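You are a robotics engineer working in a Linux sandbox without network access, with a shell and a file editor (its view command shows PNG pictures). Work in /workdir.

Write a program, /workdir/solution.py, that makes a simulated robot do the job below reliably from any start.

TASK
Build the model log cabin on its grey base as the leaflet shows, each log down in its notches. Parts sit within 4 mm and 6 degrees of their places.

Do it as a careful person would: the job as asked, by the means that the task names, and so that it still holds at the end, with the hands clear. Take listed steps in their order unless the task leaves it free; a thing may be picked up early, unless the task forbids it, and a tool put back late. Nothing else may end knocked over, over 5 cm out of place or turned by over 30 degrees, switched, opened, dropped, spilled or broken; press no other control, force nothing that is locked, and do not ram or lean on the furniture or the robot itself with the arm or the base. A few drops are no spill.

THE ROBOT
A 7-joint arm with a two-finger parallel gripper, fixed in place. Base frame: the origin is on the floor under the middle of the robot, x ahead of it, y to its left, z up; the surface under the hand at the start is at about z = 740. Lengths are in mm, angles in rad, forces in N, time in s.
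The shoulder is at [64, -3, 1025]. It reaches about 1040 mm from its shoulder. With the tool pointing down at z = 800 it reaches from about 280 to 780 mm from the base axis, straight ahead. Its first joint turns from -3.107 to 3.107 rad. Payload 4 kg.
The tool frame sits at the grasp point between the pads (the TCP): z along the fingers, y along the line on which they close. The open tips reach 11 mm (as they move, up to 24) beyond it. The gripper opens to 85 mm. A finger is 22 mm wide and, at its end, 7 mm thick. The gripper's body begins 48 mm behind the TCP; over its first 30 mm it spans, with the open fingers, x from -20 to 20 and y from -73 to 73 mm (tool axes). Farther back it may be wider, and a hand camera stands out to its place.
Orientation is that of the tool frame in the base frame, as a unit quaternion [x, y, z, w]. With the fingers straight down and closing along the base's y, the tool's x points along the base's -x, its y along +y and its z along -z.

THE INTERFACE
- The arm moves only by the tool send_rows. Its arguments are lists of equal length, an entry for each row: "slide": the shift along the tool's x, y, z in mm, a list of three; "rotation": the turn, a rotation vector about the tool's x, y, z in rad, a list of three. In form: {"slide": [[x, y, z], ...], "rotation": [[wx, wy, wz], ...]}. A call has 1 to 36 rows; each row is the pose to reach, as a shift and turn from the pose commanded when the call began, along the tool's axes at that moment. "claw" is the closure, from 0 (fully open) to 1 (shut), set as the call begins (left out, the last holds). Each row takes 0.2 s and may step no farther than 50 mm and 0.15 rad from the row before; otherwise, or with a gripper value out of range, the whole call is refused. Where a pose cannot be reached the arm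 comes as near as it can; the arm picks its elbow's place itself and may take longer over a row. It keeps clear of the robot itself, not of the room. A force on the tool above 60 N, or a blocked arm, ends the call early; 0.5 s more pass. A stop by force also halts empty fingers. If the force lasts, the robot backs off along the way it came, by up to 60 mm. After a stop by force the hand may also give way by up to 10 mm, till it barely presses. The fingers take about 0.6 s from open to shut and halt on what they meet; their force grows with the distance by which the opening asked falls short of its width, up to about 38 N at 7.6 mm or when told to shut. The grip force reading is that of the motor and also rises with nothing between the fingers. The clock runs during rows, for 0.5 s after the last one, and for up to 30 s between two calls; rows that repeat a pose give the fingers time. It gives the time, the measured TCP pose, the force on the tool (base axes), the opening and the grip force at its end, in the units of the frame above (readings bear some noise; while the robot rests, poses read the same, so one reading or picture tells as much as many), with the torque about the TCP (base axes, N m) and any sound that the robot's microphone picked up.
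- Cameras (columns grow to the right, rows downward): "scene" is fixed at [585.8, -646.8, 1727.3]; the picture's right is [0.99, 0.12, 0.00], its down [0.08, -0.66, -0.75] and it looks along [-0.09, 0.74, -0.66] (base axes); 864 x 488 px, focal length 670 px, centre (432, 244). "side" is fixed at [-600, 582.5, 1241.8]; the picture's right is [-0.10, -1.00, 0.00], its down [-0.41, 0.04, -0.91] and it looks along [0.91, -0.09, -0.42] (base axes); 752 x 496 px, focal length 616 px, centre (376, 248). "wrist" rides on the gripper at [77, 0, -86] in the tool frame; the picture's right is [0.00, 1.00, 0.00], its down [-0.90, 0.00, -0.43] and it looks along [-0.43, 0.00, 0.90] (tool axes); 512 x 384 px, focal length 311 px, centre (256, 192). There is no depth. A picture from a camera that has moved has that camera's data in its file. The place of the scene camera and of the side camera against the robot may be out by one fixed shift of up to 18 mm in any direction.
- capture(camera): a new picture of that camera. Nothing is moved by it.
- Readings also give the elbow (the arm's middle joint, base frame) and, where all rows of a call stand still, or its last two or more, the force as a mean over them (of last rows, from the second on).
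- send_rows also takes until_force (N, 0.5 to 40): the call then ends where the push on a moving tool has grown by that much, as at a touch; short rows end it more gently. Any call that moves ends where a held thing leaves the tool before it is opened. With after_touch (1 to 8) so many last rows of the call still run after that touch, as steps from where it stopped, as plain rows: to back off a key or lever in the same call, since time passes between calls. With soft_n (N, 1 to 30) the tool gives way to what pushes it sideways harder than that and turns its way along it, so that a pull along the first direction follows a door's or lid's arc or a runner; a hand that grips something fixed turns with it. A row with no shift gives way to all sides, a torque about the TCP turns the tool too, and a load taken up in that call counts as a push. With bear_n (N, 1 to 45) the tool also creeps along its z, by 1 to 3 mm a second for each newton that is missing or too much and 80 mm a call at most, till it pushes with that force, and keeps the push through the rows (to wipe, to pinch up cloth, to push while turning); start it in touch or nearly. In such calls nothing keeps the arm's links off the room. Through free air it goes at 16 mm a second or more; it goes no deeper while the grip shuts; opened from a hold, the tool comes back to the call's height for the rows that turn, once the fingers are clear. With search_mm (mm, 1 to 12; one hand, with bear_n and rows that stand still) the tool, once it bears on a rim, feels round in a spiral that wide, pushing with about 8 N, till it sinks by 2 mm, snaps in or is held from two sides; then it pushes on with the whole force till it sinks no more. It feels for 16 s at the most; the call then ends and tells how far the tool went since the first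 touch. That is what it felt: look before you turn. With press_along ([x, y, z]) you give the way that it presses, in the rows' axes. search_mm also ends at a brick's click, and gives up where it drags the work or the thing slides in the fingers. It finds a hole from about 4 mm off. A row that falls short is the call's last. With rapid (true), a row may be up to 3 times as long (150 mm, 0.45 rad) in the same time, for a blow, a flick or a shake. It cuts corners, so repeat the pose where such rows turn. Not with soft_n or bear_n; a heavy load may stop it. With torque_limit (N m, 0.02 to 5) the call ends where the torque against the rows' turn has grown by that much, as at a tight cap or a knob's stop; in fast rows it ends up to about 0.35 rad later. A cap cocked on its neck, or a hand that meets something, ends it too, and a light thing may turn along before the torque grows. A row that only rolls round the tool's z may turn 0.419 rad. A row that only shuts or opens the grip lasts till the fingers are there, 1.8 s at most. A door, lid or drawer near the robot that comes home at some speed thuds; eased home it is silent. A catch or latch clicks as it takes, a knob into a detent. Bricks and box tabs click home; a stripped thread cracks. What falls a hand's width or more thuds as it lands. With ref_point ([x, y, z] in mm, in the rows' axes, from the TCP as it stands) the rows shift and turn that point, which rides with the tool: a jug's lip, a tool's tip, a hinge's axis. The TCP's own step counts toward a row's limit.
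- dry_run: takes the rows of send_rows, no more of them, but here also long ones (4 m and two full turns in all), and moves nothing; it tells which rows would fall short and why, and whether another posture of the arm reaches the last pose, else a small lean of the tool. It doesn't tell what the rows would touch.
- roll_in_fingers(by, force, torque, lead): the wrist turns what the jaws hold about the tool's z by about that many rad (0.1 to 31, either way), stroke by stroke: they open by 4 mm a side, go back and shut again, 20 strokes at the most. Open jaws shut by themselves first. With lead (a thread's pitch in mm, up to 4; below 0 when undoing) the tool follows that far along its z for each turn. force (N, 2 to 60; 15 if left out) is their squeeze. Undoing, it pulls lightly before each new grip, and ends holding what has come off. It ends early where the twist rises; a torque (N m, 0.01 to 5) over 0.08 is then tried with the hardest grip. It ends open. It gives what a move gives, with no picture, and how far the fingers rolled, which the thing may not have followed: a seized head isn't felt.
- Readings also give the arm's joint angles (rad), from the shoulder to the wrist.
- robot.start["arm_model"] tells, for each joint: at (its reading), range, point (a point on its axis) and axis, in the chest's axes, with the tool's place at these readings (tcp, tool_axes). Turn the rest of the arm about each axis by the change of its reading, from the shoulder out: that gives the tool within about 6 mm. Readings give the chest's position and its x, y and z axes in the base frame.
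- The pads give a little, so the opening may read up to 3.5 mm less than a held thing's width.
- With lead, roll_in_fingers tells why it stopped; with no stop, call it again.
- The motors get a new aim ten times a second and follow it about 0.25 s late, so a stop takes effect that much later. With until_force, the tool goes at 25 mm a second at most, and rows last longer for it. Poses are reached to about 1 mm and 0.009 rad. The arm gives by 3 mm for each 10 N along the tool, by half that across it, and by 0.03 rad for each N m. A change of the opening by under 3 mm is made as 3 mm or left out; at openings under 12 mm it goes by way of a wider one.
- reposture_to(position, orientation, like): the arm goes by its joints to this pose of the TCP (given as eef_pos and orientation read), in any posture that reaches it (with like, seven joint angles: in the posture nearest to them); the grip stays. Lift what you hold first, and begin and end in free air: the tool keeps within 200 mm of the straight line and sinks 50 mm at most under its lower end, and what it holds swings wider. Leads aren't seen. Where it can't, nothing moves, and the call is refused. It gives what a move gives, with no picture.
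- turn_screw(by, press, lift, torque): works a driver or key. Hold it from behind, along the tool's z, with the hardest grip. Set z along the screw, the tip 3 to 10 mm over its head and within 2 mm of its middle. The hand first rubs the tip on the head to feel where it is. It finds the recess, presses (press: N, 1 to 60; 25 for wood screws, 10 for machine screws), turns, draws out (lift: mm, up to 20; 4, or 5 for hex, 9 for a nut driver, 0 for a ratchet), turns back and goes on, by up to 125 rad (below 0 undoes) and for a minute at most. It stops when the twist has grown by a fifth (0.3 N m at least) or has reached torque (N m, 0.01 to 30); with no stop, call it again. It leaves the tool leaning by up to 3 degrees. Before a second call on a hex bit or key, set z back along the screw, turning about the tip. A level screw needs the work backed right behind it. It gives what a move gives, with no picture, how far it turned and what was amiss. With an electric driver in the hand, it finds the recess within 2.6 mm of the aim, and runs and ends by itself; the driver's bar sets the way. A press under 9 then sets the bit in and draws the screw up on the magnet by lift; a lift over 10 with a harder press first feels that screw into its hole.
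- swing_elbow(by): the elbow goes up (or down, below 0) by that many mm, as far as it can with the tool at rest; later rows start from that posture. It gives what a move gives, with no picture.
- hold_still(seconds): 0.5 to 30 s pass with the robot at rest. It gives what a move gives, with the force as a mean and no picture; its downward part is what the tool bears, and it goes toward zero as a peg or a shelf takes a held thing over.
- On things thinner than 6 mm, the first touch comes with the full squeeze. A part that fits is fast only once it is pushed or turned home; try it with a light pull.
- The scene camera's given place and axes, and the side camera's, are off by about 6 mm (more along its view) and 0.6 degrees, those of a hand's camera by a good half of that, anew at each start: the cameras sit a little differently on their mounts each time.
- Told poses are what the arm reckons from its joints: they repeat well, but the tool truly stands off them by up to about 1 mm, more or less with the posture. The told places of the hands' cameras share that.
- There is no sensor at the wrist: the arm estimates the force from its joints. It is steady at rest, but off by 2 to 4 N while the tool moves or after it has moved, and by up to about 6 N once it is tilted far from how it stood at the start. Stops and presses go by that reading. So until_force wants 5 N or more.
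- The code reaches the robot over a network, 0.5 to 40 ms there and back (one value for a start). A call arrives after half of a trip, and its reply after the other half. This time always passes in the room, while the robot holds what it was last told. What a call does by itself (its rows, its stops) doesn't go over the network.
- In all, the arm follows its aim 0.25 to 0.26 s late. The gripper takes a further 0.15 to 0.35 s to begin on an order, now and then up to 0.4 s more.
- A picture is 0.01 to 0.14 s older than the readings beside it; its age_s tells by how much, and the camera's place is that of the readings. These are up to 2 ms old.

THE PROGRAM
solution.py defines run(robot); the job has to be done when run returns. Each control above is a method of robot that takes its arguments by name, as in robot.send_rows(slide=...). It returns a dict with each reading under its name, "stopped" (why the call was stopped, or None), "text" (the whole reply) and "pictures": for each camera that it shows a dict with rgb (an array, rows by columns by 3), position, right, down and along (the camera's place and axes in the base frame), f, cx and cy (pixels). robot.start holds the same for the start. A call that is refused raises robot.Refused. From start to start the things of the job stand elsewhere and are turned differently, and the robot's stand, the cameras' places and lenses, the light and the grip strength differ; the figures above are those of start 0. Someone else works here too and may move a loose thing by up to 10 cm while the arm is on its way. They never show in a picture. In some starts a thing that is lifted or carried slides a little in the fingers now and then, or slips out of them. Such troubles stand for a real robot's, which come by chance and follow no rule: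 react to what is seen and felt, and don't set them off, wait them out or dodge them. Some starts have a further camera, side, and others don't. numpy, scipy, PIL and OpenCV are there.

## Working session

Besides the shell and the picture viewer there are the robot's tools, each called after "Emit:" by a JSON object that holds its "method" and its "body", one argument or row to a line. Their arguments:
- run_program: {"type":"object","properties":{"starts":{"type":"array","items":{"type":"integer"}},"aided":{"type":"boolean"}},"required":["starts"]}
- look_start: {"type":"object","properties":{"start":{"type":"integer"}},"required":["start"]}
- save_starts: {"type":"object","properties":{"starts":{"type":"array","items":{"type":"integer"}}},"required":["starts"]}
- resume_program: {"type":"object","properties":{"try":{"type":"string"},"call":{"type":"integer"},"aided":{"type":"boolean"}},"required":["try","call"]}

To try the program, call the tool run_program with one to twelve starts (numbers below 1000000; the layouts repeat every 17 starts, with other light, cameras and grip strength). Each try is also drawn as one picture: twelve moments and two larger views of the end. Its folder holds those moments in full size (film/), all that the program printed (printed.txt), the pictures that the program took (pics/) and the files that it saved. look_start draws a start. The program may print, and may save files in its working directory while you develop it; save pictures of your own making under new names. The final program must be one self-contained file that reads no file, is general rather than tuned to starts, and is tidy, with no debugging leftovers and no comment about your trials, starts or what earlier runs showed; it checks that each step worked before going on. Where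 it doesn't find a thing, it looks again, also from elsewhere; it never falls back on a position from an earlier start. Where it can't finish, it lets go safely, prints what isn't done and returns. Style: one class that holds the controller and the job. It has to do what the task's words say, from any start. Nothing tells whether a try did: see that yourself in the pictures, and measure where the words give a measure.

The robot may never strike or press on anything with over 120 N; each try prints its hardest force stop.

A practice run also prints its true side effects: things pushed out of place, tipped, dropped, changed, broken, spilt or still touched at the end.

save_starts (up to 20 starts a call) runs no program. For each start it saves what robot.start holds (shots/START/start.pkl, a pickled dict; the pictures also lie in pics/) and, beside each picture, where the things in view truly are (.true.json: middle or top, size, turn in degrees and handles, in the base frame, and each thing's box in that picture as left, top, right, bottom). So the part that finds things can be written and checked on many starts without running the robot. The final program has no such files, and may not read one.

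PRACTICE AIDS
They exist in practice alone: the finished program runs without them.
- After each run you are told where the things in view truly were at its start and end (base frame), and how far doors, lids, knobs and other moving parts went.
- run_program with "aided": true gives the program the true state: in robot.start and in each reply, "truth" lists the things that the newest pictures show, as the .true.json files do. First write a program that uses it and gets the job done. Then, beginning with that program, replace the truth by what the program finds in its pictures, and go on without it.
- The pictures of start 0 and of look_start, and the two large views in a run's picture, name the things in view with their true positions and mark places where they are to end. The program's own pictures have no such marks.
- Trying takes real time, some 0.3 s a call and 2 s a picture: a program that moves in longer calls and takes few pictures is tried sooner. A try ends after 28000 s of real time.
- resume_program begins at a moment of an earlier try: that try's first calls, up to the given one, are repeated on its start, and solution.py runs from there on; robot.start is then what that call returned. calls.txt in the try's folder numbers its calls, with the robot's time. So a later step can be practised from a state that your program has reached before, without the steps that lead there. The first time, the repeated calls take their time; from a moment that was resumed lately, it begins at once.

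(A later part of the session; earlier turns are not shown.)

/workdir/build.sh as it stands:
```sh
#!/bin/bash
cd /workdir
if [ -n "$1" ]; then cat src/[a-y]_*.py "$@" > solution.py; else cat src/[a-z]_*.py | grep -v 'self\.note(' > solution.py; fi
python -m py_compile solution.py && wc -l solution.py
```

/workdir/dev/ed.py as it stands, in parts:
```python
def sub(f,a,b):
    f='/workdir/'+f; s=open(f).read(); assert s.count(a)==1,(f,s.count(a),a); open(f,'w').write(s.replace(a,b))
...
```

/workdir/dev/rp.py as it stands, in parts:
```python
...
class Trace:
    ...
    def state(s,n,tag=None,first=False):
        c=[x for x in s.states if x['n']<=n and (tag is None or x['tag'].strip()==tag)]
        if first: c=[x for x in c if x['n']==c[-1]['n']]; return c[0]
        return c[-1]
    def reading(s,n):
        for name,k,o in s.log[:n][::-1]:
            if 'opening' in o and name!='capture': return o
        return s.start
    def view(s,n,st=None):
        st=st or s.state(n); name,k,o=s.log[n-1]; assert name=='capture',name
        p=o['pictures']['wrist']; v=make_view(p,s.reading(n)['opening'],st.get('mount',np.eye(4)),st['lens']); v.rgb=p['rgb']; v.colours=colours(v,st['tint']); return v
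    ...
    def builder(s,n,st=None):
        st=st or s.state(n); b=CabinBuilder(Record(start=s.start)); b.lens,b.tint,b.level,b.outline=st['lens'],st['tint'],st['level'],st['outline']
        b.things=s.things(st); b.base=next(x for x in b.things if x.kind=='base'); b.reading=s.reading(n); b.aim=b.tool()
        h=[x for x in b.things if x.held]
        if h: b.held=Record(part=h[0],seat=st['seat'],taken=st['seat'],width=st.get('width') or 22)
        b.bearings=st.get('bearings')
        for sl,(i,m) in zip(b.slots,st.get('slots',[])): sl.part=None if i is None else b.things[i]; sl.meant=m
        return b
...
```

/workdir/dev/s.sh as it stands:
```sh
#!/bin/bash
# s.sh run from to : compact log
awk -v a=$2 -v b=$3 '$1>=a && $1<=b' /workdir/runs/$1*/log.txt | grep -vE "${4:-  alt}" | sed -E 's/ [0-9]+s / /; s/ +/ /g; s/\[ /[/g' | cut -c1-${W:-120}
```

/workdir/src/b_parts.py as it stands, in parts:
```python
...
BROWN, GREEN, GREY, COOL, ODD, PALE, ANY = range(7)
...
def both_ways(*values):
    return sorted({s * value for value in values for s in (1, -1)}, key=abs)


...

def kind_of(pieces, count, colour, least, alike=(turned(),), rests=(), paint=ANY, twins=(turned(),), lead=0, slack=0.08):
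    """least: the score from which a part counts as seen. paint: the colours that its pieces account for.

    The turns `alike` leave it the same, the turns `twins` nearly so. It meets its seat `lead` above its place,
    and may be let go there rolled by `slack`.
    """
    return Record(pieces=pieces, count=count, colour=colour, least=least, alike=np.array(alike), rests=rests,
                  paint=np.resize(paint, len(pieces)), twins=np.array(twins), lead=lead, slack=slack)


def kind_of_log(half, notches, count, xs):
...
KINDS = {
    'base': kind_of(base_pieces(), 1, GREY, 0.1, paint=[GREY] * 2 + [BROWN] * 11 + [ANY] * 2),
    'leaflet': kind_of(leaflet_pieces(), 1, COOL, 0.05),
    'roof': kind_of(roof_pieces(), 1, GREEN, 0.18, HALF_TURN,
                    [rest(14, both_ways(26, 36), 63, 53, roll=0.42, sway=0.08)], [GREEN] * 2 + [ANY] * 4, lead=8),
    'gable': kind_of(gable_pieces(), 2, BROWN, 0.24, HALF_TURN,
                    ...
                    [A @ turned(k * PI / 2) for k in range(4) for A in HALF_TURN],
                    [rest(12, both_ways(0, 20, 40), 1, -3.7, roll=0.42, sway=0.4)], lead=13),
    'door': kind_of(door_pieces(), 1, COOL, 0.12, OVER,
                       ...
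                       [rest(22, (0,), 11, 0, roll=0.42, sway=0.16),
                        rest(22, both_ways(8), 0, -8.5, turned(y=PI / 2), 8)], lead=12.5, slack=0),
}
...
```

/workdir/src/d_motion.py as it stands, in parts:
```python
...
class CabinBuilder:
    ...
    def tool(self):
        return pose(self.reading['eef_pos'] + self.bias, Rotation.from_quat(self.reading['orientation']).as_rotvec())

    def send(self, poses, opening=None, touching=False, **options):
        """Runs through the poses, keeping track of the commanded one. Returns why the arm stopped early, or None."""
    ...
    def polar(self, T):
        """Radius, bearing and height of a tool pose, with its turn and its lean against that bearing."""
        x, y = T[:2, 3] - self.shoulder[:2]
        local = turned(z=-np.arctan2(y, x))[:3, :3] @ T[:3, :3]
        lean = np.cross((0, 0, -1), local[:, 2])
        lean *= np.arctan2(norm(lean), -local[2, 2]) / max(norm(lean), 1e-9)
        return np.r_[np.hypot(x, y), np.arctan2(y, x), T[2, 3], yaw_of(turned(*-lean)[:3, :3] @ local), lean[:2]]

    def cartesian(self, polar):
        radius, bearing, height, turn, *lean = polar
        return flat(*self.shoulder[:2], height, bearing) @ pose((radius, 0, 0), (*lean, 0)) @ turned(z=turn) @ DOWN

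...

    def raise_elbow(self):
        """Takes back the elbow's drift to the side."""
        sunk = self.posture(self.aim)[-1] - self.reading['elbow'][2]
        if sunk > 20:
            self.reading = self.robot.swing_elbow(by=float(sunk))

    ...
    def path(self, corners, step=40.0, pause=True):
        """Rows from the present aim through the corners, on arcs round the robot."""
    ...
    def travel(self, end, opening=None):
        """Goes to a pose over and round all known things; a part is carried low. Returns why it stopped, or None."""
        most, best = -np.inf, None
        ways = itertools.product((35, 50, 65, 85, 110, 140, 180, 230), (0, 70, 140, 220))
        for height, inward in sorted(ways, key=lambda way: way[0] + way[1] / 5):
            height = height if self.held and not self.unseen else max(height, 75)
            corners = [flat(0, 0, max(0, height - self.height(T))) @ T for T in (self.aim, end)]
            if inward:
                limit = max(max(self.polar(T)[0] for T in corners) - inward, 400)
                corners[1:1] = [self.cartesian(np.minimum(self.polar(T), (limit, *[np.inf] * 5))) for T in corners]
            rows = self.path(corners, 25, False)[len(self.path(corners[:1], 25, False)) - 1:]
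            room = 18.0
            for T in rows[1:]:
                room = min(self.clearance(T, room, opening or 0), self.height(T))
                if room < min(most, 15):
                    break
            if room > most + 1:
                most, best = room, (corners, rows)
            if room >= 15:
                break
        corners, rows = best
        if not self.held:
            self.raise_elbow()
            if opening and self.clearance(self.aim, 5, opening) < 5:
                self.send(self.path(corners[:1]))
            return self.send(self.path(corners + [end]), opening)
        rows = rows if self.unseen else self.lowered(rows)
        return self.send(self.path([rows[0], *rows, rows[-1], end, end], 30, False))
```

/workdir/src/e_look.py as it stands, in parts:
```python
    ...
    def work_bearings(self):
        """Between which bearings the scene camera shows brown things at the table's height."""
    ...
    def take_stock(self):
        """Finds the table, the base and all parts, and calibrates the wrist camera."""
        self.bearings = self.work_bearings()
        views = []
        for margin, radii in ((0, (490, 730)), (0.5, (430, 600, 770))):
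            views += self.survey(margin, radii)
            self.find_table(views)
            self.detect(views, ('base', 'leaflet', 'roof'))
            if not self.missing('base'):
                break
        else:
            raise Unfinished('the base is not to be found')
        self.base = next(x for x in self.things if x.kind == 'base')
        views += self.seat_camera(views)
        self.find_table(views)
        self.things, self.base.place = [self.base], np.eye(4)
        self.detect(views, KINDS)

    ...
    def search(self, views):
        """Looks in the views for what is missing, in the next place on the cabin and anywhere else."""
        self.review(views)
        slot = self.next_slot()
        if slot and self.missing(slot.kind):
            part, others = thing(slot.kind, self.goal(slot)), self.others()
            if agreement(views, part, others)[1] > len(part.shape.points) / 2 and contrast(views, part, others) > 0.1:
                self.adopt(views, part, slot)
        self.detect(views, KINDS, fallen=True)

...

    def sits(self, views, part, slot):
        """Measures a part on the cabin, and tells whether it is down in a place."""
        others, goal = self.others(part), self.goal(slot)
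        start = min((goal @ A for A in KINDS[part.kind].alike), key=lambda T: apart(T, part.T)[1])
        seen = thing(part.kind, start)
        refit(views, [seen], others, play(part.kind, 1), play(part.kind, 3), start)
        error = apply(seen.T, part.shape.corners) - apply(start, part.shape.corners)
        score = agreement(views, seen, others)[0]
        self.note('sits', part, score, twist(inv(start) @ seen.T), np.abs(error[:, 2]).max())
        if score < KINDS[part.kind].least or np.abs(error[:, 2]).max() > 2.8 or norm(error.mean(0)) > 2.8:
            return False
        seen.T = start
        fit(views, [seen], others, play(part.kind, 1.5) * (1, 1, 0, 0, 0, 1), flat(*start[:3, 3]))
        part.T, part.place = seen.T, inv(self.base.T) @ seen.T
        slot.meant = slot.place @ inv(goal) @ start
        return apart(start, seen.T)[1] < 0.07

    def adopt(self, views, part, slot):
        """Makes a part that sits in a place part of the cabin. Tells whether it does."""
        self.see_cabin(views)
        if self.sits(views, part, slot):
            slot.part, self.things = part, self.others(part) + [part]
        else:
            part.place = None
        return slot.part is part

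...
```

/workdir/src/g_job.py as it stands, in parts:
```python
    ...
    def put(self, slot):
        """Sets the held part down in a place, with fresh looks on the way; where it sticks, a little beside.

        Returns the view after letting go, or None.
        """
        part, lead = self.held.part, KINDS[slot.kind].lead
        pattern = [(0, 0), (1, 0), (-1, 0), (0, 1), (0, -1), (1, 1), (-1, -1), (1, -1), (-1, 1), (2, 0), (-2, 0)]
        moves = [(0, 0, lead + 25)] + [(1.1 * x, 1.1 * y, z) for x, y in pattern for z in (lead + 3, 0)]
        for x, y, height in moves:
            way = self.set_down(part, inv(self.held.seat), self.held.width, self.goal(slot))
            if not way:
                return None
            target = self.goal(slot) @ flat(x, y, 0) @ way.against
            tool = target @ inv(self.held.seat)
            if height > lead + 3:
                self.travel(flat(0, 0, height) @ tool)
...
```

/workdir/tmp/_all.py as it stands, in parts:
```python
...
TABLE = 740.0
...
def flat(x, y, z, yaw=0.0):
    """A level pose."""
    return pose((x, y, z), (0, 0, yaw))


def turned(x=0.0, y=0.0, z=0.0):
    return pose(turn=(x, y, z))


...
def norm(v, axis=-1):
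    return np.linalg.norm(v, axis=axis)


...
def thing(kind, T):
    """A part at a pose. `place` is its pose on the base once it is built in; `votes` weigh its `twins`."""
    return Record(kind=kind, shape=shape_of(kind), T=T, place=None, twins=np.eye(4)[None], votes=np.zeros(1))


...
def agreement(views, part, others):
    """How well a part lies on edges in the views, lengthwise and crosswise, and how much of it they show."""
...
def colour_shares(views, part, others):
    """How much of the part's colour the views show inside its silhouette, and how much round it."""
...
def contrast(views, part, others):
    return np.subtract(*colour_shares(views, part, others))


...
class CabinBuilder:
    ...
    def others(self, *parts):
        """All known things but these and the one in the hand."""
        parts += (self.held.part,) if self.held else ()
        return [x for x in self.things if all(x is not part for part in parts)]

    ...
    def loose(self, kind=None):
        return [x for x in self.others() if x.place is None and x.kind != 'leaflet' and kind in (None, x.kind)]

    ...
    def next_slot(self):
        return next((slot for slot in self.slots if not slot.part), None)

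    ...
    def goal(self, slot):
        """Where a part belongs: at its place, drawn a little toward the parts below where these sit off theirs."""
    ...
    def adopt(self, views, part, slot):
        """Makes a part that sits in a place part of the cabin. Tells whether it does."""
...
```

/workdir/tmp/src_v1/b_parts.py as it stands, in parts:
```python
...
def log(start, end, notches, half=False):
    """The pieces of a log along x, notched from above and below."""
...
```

```bash
cd /workdir/dev && cat > t32.py <<'E'
from rp import *
t=Trace('015_start30')
for n,ns in ((423,(417,419,421,423)),(415,(415,)),(397,(397,))):
    st=t.state(423,'SEARCH'); b=t.builder(n,st); views=[t.view(k,st) for k in ns]
    slot=b.next_slot(); part=thing(slot.kind,b.goal(slot)); others=b.others()
    print(slot.kind,agreement(views,part,others),len(part.shape.points),colour_shares(views,part,others))
    b.note=lambda *a: print('  ',a[0],*[np.round(x,3) for x in a[2:]])
    print(b.adopt(views,part,slot))
E
python t32.py; for r in 31 32 33 25; do grep -h "down\|sits" ../runs/015_start$r/log.txt | tail -4 | cut -c1-120; done
```

```text
chimney (np.float64(0.5622783591151442), np.float64(293.9579513868533)) 80 [0.33 0.58]
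    cabin 0.403 379.622
   sits 0.558 [-0.03  0.3   0.04 -0.01  0.   -0.01] 0.103
True
chimney (np.float64(0.5147771407316406), np.float64(73.4004489861764)) 80 [0.26 0.05]
    cabin 0.0 0.0
   sits 0.656 [ 0.2   1.   -0.35 -0.01 -0.01  0.01] 0.602
True
chimney (np.float64(0.2125628007414935), np.float64(37.75598506687127)) 80 [0.5 0.5]
    cabin 0.0 0.0
   sits 0.216 [-0.29  0.52 -0.1  -0.02 -0.   -0.  ] 0.343
True
368 681s sits roof 0.69 [ 0.42 -0.04  0.12 -0.02 -0.22  0.48] 0.55
383 705s  down 0.0 0.0 9.82 9.82 9.94
387 710s  down 1.1 0.0 0.05 0.05 0.09
390 713s sits chimney 0.66 [ 0.24  0.23  0.04  0.61 -0.52 -0.26] 0.25
372 646s sits roof 0.63 [-0.17  0.29  0.15  0.02  0.19  0.18] 0.52
386 665s  down 0.0 0.0 9.8 9.8 9.97
390 670s  down 1.1 0.0 0.2 0.2 0.22
393 673s sits chimney 0.63 [-0.23 -0.19  0.08 -0.48  0.26 -0.72] 0.22
362 637s sits roof 0.66 [ 0.03 -0.12  0.35 -0.11  0.01 -0.16] 0.54
377 664s  down 0.0 0.0 7.17 6.99 7.29
381 669s  down 1.1 0.0 -0.19 -1.26 -0.27
384 672s sits chimney 0.73 [-0.73  0.5   0.17 -1.22  4.92 -0.17] 1.42
367 640s  down 0.0 0.0 0.36 0.37 0.59
370 643s sits roof 0.59 [-0.03  0.5  -0.02 -0.02 -0.07  0.05] 0.18
384 662s  down 0.0 0.0 -0.03 -0.03 -0.0
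387 665s sits chimney 0.76 [-0.07 -1.38  0.   -0.4  -0.06  0.3 ] 0.09
```

```bash
cd /workdir/dev && cat > t33.py <<'E'
from rp import *
import collections
R=collections.defaultdict(list)
for run in sys.argv[1:]:
    t=Trace(run)
    S=[s for s in t.states if s['tag']=='sits']
    for s in S:
        n=s['n']
        if t.log[n-1][0]!='capture' or t.log[n-3][0]=='capture': continue
        b=t.builder(n,s); v=[t.view(n,s)]
        slot=b.next_slot()
        if not slot: continue
        real=min([x for x in b.loose(slot.kind)],key=lambda x:norm(x.T[:3,3]-b.goal(slot)[:3,3]))
        if norm(real.T[:3,3]-b.goal(slot)[:3,3])>6: continue
        rec=[]
        b.note=lambda *a: rec.append(a)
        c=contrast(v,real,b.others(real))
        ok=b.adopt(v,real,slot); R[slot.kind,'yes'].append((rec[-1][2],c,ok))
        if not ok: continue
        slot=b.next_slot()
        if not slot: continue
        part=thing(slot.kind,b.goal(slot)); o=b.others()
        if agreement(v,part,o)[1]<len(part.shape.points)/5: continue
        c=contrast(v,part,o); ok=b.adopt(v,part,slot); R[slot.kind,'no'].append((rec[-1][2],c,ok))
for k in sorted(R):
    a=np.array(R[k]); print(k,len(a),'agree',np.round(np.percentile(a[:,0],(0,10,50,90,100)),2),'contrast',np.round(np.percentile(a[:,1],(0,10,50,90,100)),2),'ok',a[:,2].sum())
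E
python t33.py 015_start30 015_start31 015_start32 015_start33 015_start25 012_start0 012_start12
```

```text
('beam', 'no') 7 agree [0.09 0.1  0.16 0.2  0.22] contrast [-0.21 -0.09 -0.01  0.05  0.08] ok 2.0
('beam', 'yes') 7 agree [0.4  0.42 0.55 0.61 0.65] contrast [0.23 0.26 0.66 0.74 0.77] ok 7.0
('chimney', 'no') 7 agree [0.16 0.17 0.28 0.35 0.36] contrast [0. 0. 0. 0. 0.] ok 6.0
('chimney', 'yes') 7 agree [0.6  0.61 0.66 0.72 0.75] contrast [-0.43 -0.42 -0.24  0.15  0.23] ok 7.0
('cross log', 'no') 41 agree [0.04 0.07 0.19 0.35 0.41] contrast [-0.45 -0.13 -0.01  0.09  0.39] ok 2.0
('cross log', 'yes') 42 agree [0.43 0.47 0.55 0.59 0.61] contrast [0.57 0.63 0.75 0.88 0.95] ok 42.0
('door', 'yes') 7 agree [0.52 0.52 0.58 0.69 0.72] contrast [-0.48 -0.48 -0.45  0.    0.  ] ok 7.0
('gable', 'no') 12 agree [0.13 0.15 0.23 0.31 0.33] contrast [-0.11 -0.01 -0.01  0.    0.28] ok 3.0
('gable', 'yes') 14 agree [0.4  0.43 0.49 0.56 0.57] contrast [0.6  0.64 0.72 0.92 0.93] ok 14.0
('long log', 'no') 27 agree [0.14 0.19 0.31 0.48 0.58] contrast [-0.08 -0.01 -0.    0.08  0.14] ok 0.0
('long log', 'yes') 28 agree [0.44 0.46 0.51 0.58 0.63] contrast [0.37 0.45 0.78 0.88 0.92] ok 28.0
('roof', 'no') 7 agree [0.1  0.13 0.15 0.18 0.2 ] contrast [-0.01 -0.01 -0.   -0.   -0.  ] ok 0.0
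('roof', 'yes') 7 agree [0.59 0.61 0.63 0.67 0.69] contrast [0.86 0.87 0.92 0.95 0.95] ok 7.0
('short log', 'no') 26 agree [0.08 0.1  0.18 0.28 0.45] contrast [-0.15 -0.09 -0.02  0.    0.16] ok 2.0
('short log', 'yes') 28 agree [0.44 0.47 0.52 0.59 0.61] contrast [-0.32 -0.13  0.38  0.68  0.77] ok 28.0
```

```bash
cd /workdir/dev && W=130 ./s.sh 015_start31 366 391; W=130 ./s.sh 015_start32 374 394;  python rp.py 015_start31 1.3 381 383 385 387
```

```text
368 cabin [0. -0. 0. 0. 0. 0.] 0.0 0.0
368 sits roof 0.69 [0.42 -0.04 0.12 -0.02 -0.22 0.48] 0.55
368 grip chimney True 0.3 0.0 32
374 send None err [-0.45 0.56 -0.6 0.21 0.03 0.11] F [0.0, 0.6, 1.9] open 22.1
376 held 0.75 [-0.09 -0.03 0.85 0.05 0.17 -0.01]
379 held 0.76 [0.06 -0.01 -0. -0.02 -0. 0. ]
379 cabin [0.09 0.05 0.1 0. 0.04 -0.01] 0.0 0.0
381 held 0.75 [0.07 -0.02 0. -0.02 -0. 0. ]
381 cabin [-0.18 0.1 0.13 -0. 0.03 0.02] 0.0 0.0
382 send stopped in row 6: the force on the tool chang err [0.59 0.09 -9.95 0.19 0.46 0.13] F [0.2, 1.2, 2.4] open 22.1
383 held 0.78 [0.04 0.01 -0. 0. -0.01 0. ]
383 down 0.0 0.0 9.82 9.82 9.94
385 held 0.77 [0.08 -0.03 0.01 -0.02 0. 0. ]
385 cabin [-0.11 -0.05 0.07 0. 0.03 -0.02] 0.0 0.0
387 held 0.79 [0.07 0. 0. 0.01 0. -0. ]
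387 down 1.1 0.0 0.05 0.05 0.09
390 cabin [-0.11 0.09 0.02 0.01 0.02 -0.05] 0.0 0.0
390 sits chimney 0.66 [0.24 0.23 0.04 0.61 -0.52 -0.26] 0.25
391 end [0.55 -0.7 3.91 0.14 -6.6 0.5 ] 739.69 665.7 []
378 send None err [-0.25 -0.65 -0.18 0.24 -0.11 -0.23] F [-0.2, 0.8, 1.5] open 22.0
380 held 0.83 [-0.45 0.04 0.01 0.04 0.01 0. ]
382 held 0.8 [-0.05 0.05 -0. 0.04 0.01 0. ]
382 cabin [0.09 0.17 0.13 0.01 0.04 -0.01] 0.0 0.0
384 held 0.76 [-0.04 0.05 -0.01 0.05 0.01 0. ]
384 cabin [-0.09 0.02 0.03 0. 0.03 -0. ] 0.0 0.0
385 send stopped in row 6: the force on the tool chang err [0.37 0.2 -9.58 0.35 0.5 -0.06] F [0.2, -0.2, -0.7] open 22.0
386 held 0.77 [-0.04 0.05 -0.01 0.04 0.01 0. ]
386 down 0.0 0.0 9.8 9.8 9.97
388 held 0.74 [-0.05 0.05 -0.01 0.05 0.01 0. ]
388 cabin [-0.2 -0.25 0.16 0. 0.02 0.01] 0.0 0.0
390 held 0.79 [-0.03 0.02 -0. 0.02 0.01 0. ]
390 down 1.1 0.0 0.2 0.2 0.22
393 cabin [-0.13 0.2 0.1 0. 0.02 -0.02] 0.0 0.0
393 sits chimney 0.63 [-0.23 -0.19 0.08 -0.48 0.26 -0.72] 0.22
394 end [-0.27 1.26 -1.13 -1.27 -2.43 -1.55] 739.06 666.4 []
```

View /workdir/tmp/o.png

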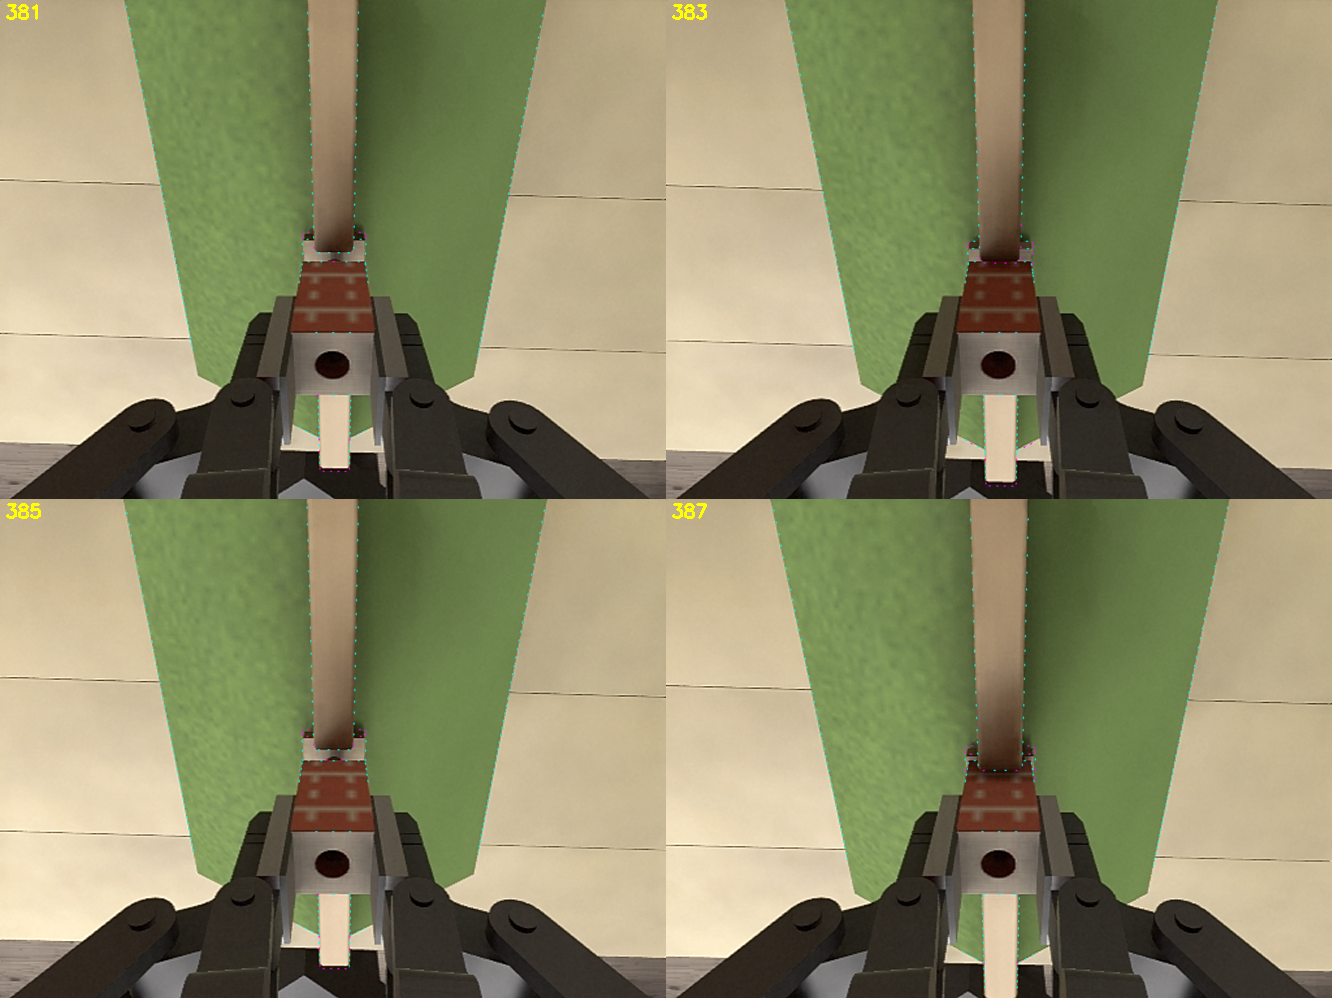

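```bash
cd /workdir/dev && cat > e1.py <<'E'
from ed import *
sub('d_motion.py','''    def raise_elbow(self):
        """Takes back the elbow's drift to the side."""
''','''    def straighten(self):
        """Takes the open hand up high and the arm into its plain posture: elbow up and ahead, wrist unwound."""
        self.send(self.path([flat(0, 0, max(0, TABLE + 320 - self.aim[2, 3])) @ self.aim]), 85)
        bearing = self.polar(self.aim)[1]
        T = self.cartesian((420, bearing, TABLE + 330, 0, 0, 0))
        self.reading = self.robot.reposture_to(position=T[:3, 3].tolist(), like=[bearing, 0.3, 0, 1.5, 0, 1.4, 0],
                                               orientation=Rotation.from_matrix(T[:3, :3]).as_quat().tolist())
        self.aim, self.adrift = self.tool(), False

    def raise_elbow(self):
        """Takes back the elbow's drift to the side."""
''')
sub('d_motion.py','''        most, best = -np.inf, None
        ways =''','''        if not self.held and self.reading['joint angles'][1] < 0:
            self.straighten()
        most, best = -np.inf, None
        ways =''')
sub('e_look.py','''        self.bearings = self.work_bearings()
        views = []
''','''        self.bearings = self.work_bearings()
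        self.straighten()
        views = []
''')
sub('b_parts.py','''def kind_of(pieces, count, colour, least, alike=(turned(),), rests=(), paint=ANY, twins=(turned(),), lead=0, slack=0.08):
    """least: the score from which a part counts as seen. paint: the colours that its pieces account for.

    The turns `alike` leave it the same, the turns `twins` nearly so. It meets its seat `lead` above its place,
    and may be let go there rolled by `slack`.
    """
    return Record(pieces=pieces, count=count, colour=colour, least=least, alike=np.array(alike), rests=rests,
                  paint=np.resize(paint, len(pieces)), twins=np.array(twins), lead=lead, slack=slack)
''','''def kind_of(pieces, count, colour, least, alike=(turned(),), rests=(), paint=ANY, twins=(turned(),),
            lead=0, slack=0.08, sure=0.32):
    """A kind of part. From the score `least` it counts as seen, and from `sure` as seen in its place.

    Its pieces account for the colours `paint`. The turns `alike` leave it the same, the turns `twins` nearly so.
    It meets its seat `lead` above its place, and may be let go there rolled by `slack`.
    """
    return Record(pieces=pieces, count=count, colour=colour, least=least, alike=np.array(alike), rests=rests,
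                  paint=np.resize(paint, len(pieces)), twins=np.array(twins), lead=lead, slack=slack, sure=sure)
''')
sub('b_parts.py','sway=0.4)], lead=13),','sway=0.4)], lead=13, sure=0.19),')
sub('b_parts.py','lead=12.5, slack=0),','lead=12.5, slack=0, sure=0.4),')
sub('e_look.py','''            if agreement(views, part, others)[1] > len(part.shape.points) / 2 and contrast(views, part, others) > 0.1:
                self.adopt(views, part, slot)
''','''            if agreement(views, part, others)[1] > len(part.shape.points) / 2:
                self.adopt(views, part, slot, 0 if contrast(views, part, others) > 0.1 else 0.42)
''')
sub('e_look.py','def sits(self, views, part, slot):','def sits(self, views, part, slot, least=0):')
sub('e_look.py','''        if score < KINDS[part.kind].least or np.abs(error[:, 2]).max() > 2.8 or norm(error.mean(0)) > 2.8:''','''        if score < max(least, KINDS[part.kind].sure) or max(np.abs(error[:, 2]).max(), norm(error.mean(0))) > 2.8:''')
sub('e_look.py','def adopt(self, views, part, slot):','def adopt(self, views, part, slot, least=0):')
sub('e_look.py','''        if self.sits(views, part, slot):
            slot.part, self.things''','''        if self.sits(views, part, slot, least):
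            slot.part, self.things''')
sub('g_job.py','''        pattern = [(0, 0), (1, 0), (-1, 0), (0, 1), (0, -1), (1, 1), (-1, -1), (1, -1), (-1, 1), (2, 0), (-2, 0)]
''','''        pattern = sorted(itertools.product(both_ways(0, 1, 2), both_ways(0, 1)), key=lambda xy: np.hypot(xy[0], 1.2 * xy[1]))
''')
E
cat ed.py; python e1.py; cd ..; ./build.sh dev/dbg.py; cat src/f_plan.py; cat res.sh; ls runs | tr '\n' ' '
```

```text
def sub(f,a,b):
    f='/workdir/'+f; s=open(f).read(); assert s.count(a)==1,(f,s.count(a),a); open(f,'w').write(s.replace(a,b))
def between(f,a,z,b):
    f='/workdir/'+f; s=open(f).read(); assert s.count(a)==1,(f,s.count(a),a); i=s.index(a); j=s.index(z,i+1) if z else len(s); open(f,'w').write(s[:i]+b+s[j:])
1614 solution.py

    # ------------------------------------------------------------ planning

    def room(self, tool, width, things):
        """How widely the fingers may open round a part at a tool pose, and what tight quarters cost there."""
        for spare in (10, 7, 5):
            hand = hand_shape(width + spare)
            free = lowest(hand, tool) - self.level + 2.5
            free = 8.0 if free > 3 else free
            for back in (0, 25, 50):
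                free = gap(hand, tool @ pose((0, 0, -back)), things, free) if free > -1.5 else free
            if free > 1.5:
                break
        return width + spare, 0.15 * (10 - spare) + np.interp(free, (-1.5, 0.5, 1.5, 4), (8, 3, 0.8, 0), left=np.inf)

    def ways_down(self, kind, goal):
        """The poses in which a part may be let go at a goal, with their costs."""
        sort = KINDS[kind]
        rolls = both_ways(*np.arange(0, sort.slack + 0.01, 0.04))
        return (np.array([flat(0, 0, 11 * abs(roll)) @ goal @ turned(roll) @ A for roll in rolls for A in sort.alike]),
                np.repeat(10 * np.abs(rolls), len(sort.alike)))

    def way_costs(self, kind, ways, held):
        """What each way down (columns) costs the arm with each grip (rows)."""
        tools = ways[0] @ held[:, None]
        above = flat(0, 0, KINDS[kind].lead + 4) @ tools
        wrists = tools[..., 2, 3] - HAND * tools[..., 2, 2] - self.level
        flatness = np.where((wrists > 105) & (tools[..., 2, 2] < 0.1), 3 * ramp(tools[..., 2, 2], -0.65, -0.3), np.inf)
        return ways[1] + np.maximum(self.strain(tools), self.strain(above)) + flatness

    def set_down(self, part, held, width, goal):
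        """The best way to let a part go at a goal with a given grip, or None."""
        ways, best, limit = self.ways_down(part.kind, goal), None, np.inf
        costs = self.way_costs(part.kind, ways, held[None])[0]
        for i in np.argsort(costs):
            if not costs[i] < limit:
                break
            opening, tight = self.room(ways[0][i] @ held, width, self.others(part))
            if costs[i] + tight < limit:
                limit = costs[i] + tight
                best = Record(cost=limit, against=inv(goal) @ ways[0][i], opening=opening)
        return best

    def choose_grip(self, parts, goal, limit=np.inf):
        """The best grip that takes one of the parts and sets it down at a goal, or else on the table; or None."""
        best = None
        for part in parts:
            table, alike = grips(part.kind), KINDS[part.kind].alike
            tools = part.T @ alike[:, None] @ table.take
            first = table.cost + self.strain(tools) + too_flat(tools)
            if goal is None:
                total = first + table.aside
            else:
                total = first + self.way_costs(part.kind, self.ways_down(part.kind, goal), table.held).min(1)
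            for turn, i in zip(*np.unravel_index(np.argsort(total, axis=None)[:1000], total.shape)):
                if not total[turn, i] < limit - 0.1:
                    break
                width = int(table.width[i])
                opening, cost = self.room(tools[turn, i], width, self.others(part))
                if total[turn, i] + cost < limit:
                    down = Record(cost=table.aside[i]) if goal is None else self.set_down(part, table.held[i], width, goal)
                    if down and first[turn, i] + cost + down.cost < limit:
                        limit = first[turn, i] + cost + down.cost
                        best = Record(part=part, cost=limit, width=width, opening=opening,
                                      take=alike[turn] @ table.take[i], held=alike[turn] @ table.held[i])
            limit -= 0.4 * bool(best and best.part is part)
        return best

    def free_spot(self):
        """Where near the hand the held part may be left: as upright as may be, in the clear and in easy reach."""
        part, held, others = self.held.part, inv(self.held.seat), self.others()
        lying = lay_down(part.kind, held, self.held.width)[0]
        rim = np.linspace(self.outline, np.roll(self.outline, 1, 0), 60).reshape(-1, 2)
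        taken = cKDTree(np.vstack([rim] + [apply(x.T, x.shape.wire)[:, :2] for x in others]))
        spots = [self.on_table(radius, bearing) for radius in range(420, 681, 26)
                 for bearing in np.arange(self.bearings[0] - 0.2, self.bearings[1] + 0.2, 0.05)]
        poses = np.array([flat(*spot, yaw) @ lying for spot in spots if self.inside(spot) > 40
                          for yaw in np.arange(0, 2 * PI, PI / 6)])
        points = part.shape.wire[::1 + len(part.shape.wire) // 30]
        clear = taken.query(points @ poses[:, :2, :3].swapaxes(1, 2) + poses[:, None, :2, 3])[0].min(1)
        costs = (self.strain(poses @ held) + 5 * ramp(-clear, -50, -10) + norm(poses[:, :2, 3] - self.aim[:2, 3]) / 300
                 + np.abs(norm(poses[:, :2, 3] - self.shoulder[:2]) - 540) / 200)
        for T in poses[np.argsort(costs)[:min(500, np.isfinite(costs).sum())]]:
            opening, tight = self.room(T @ held, self.held.width, others)
            if gap(part.shape, T, others) > 10 and np.isfinite(tight) and self.clearance(T @ held, 8) > 7:
                return T, opening
        raise Unfinished(f'there is no free spot for the {part.kind}')

    def stroke(self, part, angle, length):
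        """How the finger tips can slide a part along a heading: the tool's poses on the way and the opening, or None."""
        way, bearing, corners = heading(angle), self.bearing(part.T[:3, 3]), apply(part.T, part.shape.corners)
        opening = int(np.clip(np.ptp(corners @ heading(angle + PI / 2)) - 40, 0, 30))
        hand, shares, others = hand_shape(opening), np.linspace(0, 1, 9), self.others(part)
        heights = sorted({max(corners[:, 2].max() - bite, self.level + 3) for bite in (99, 13, 4)})
        for height, lean, flip in itertools.product(heights, (0, 0.3, 0.45, 0.6, 0.7, 0.78, 0.85), (0, PI)):
            tools = [flat(*(part.T[:3, 3] + way * length * share), bearing) @ turned(y=min(length * share / 450 - lean, 0))
                     @ turned(z=angle - bearing + flip) @ DOWN for share in shares]
            tools = np.array([flat(0, 0, height - lowest(hand, T)) @ T for T in tools])
            while gap(hand, tools[0], [part]) < 2 or (tools[0, :3, 3] - part.T[:3, 3]) @ way > -15:
                tools = flat(*(-2 * way)) @ tools
            if (np.isfinite(self.strain(np.array([flat(0, 0, 20) @ tools[0], *tools]))).all()
                    and all(gap(hand, T, others) > 2 for T in tools)):
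                return list(tools), opening
        return None

    def plan_shove(self, part):
        """The stroke that slides a part to where it is grasped best, or None."""
        others, start, best, limit = self.others(part), part.T, None, 14
        tight = min(gap(part.shape, start, others), 4) - 1
        angles = [self.bearing(start[:3, 3]) + PI + off for off in both_ways(0, 0.3, 0.6)]
        for length, angle in itertools.product((60, 90, 120, 170), angles + [yaw_of(start) + k * PI / 2 for k in range(4)]):
            track = [flat(*(heading(angle) * s)) @ start for s in range(0, length + 1, 10)]
            if (min(map(self.inside, apply(track[-1], part.shape.corners))) > 5
                    and all(gap(part.shape, T, others) > tight for T in track)):
                part.T = track[-1]
                grip, part.T = self.choose_grip([part], None, limit - length / 70), start
                stroke = grip and self.stroke(part, angle, length)
                if stroke:
                    best, limit = stroke, grip.cost + length / 70
        return best
#!/bin/bash
# res.sh RUN N DROPS
printf "\nRUN='$1'; N=$2; DROPS=${3:-[]}\n" > /workdir/tmp/_p.py; /workdir/build.sh dev/dbg.py tmp/_p.py dev/res.py
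002_start0 003_start1 004_start1 005_start10 005_start13 005_start14 005_start16 005_start3 005_start7 006_start2 006_start4 006_start5 006_start6 006_start8 006_start9 007_start6 008_start0 008_start1 008_start2 008_start3 009_start0 009_start1 009_start10 009_start4 009_start5 009_start7 009_start8 009_start9 010_start0 010_start7 010_start8 010_start9 012_start0 012_start11 012_start12 012_start13 012_start8 012_start9 013_start9 014_start9 015_start25 015_start28 015_start30 015_start31 015_start32 015_start33 016_start11 016_start28 016_start4 Traceback (most recent call last):
  File "/workdir/dev/e1.py", line 2, in <module>
    sub('d_motion.py','''    def raise_elbow(self):
    ~~~^^^^^^^^^^^^^^^^^^^^^^^^^^^^^^^^^^^^^^^^^^^^
            """Takes back the elbow's drift to the side."""
            ^^^^^^^^^^^^^^^^^^^^^^^^^^^^^^^^^^^^^^^^^^^^^^^
    ...<10 lines>...
            """Takes back the elbow's drift to the side."""
            ^^^^^^^^^^^^^^^^^^^^^^^^^^^^^^^^^^^^^^^^^^^^^^^
    ''')
    ^^^^
  File "/workdir/dev/ed.py", line 2, in sub
    f='/workdir/'+f; s=open(f).read(); assert s.count(a)==1,(f,s.count(a),a); open(f,'w').write(s.replace(a,b))
                       ~~~~^^^
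FileNotFoundError: [Errno 2] No such file or directory: '/workdir/d_motion.py'
```

```bash
cd /workdir/dev && sed -i "s#f='/workdir/'+f;#f='/workdir/'+(f if '/' in f else 'src/'+f);#" ed.py && python e1.py && cd .. && ./build.sh dev/dbg.py; cat dev/res.py; cat dev/ev.sh
```

```text
1627 solution.py


DROPS=globals().get('DROPS',[])
class Dropper(Dbg):
    carrying=False
    def travel(self,end,opening=None):
        self.carrying=bool(self.held)
        try: return super().travel(end,opening)
        finally: self.carrying=False
    def send(self,poses,opening=None,touching=False,**k):
        if self.carrying and self.held and DROPS and DROPS[0][0]==self.held.part.kind:
            kind,frac=DROPS.pop(0)
            if frac is not None:
                n=max(1,int(len(poses)*frac)); super().send(poses[:n]); self.note('DROP',kind,(self.aim@self.held.seat)[:3,3])
                super().send(poses[n:n+2] or poses[-1:],self.held.width+12); super().send([self.aim]*2,0,True); return 'dropped'
        return super().send(poses,opening,touching,**k)
def run(robot):
    spy=Spy(robot); states=[]
    if RUN:
        start,log,states=pickle.load(open(f'/workdir/runs/{RUN}/trace.pkl','rb')); spy.start=start; spy.log=log[:N]; spy.n=N
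    b=Dropper(spy); b.out('start')
    if RUN:
        Dbg.states=[s for s in states if s['n']<=N]; st=Dbg.states[-1]
        b.lens,b.tint,b.level,b.outline,b.bearings=[st[k] for k in('lens','tint','level','outline','bearings')]
        for k,T,h,p in st['things']:
            x=thing(k,T); x.place=p; b.things.append(x)
            if h: b.held=Record(part=x,seat=st['seat'],taken=st['seat'],width=st['width'])
        b.base=next(x for x in b.things if x.kind=='base')
        for sl,(i,m) in zip(b.slots,st['slots']): sl.part=None if i is None else b.things[i]; sl.meant=m
        b.reading=next(o for nm,k,o in spy.log[::-1] if nm!='capture'); b.look(); b.aim=b.tool(); b.take_stock=lambda:None
    try: b.build()
    finally:
        b.state('end'); b.out('end',twist(b.lens)*[1,1,1,1e3,1e3,1e3],b.level,b.reading['t'],[s.kind for s in b.slots if not s.part][:1])
        pickle.dump((spy.start,spy.log,Dbg.states),open('trace.pkl','wb'))
#!/bin/bash
# ev.sh run [from to]: unusual events only
awk -v a=${2:-0} -v b=${3:-99999} '$1>=a && $1<=b' /workdir/runs/$1/log.txt | awk '/ grip /{g=1} !g{next} / sits /{ if (!last) next } {last=($0~/SEARCH|INSPECT|sits/)} /FORGET|SEARCH|searched|found|ASIDE|INSPECT|SHOVE|stopped|sits| end |DROP|grip .* (False|PERCH)/||(/ down /&&!/down 0.0 0.0/){print}' | sed -E 's/ [0-9]+s / /; s/ +/ /g; s/\[ /[/g; s/send stopped in row/stop/' | cut -c1-${W:-100}
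```

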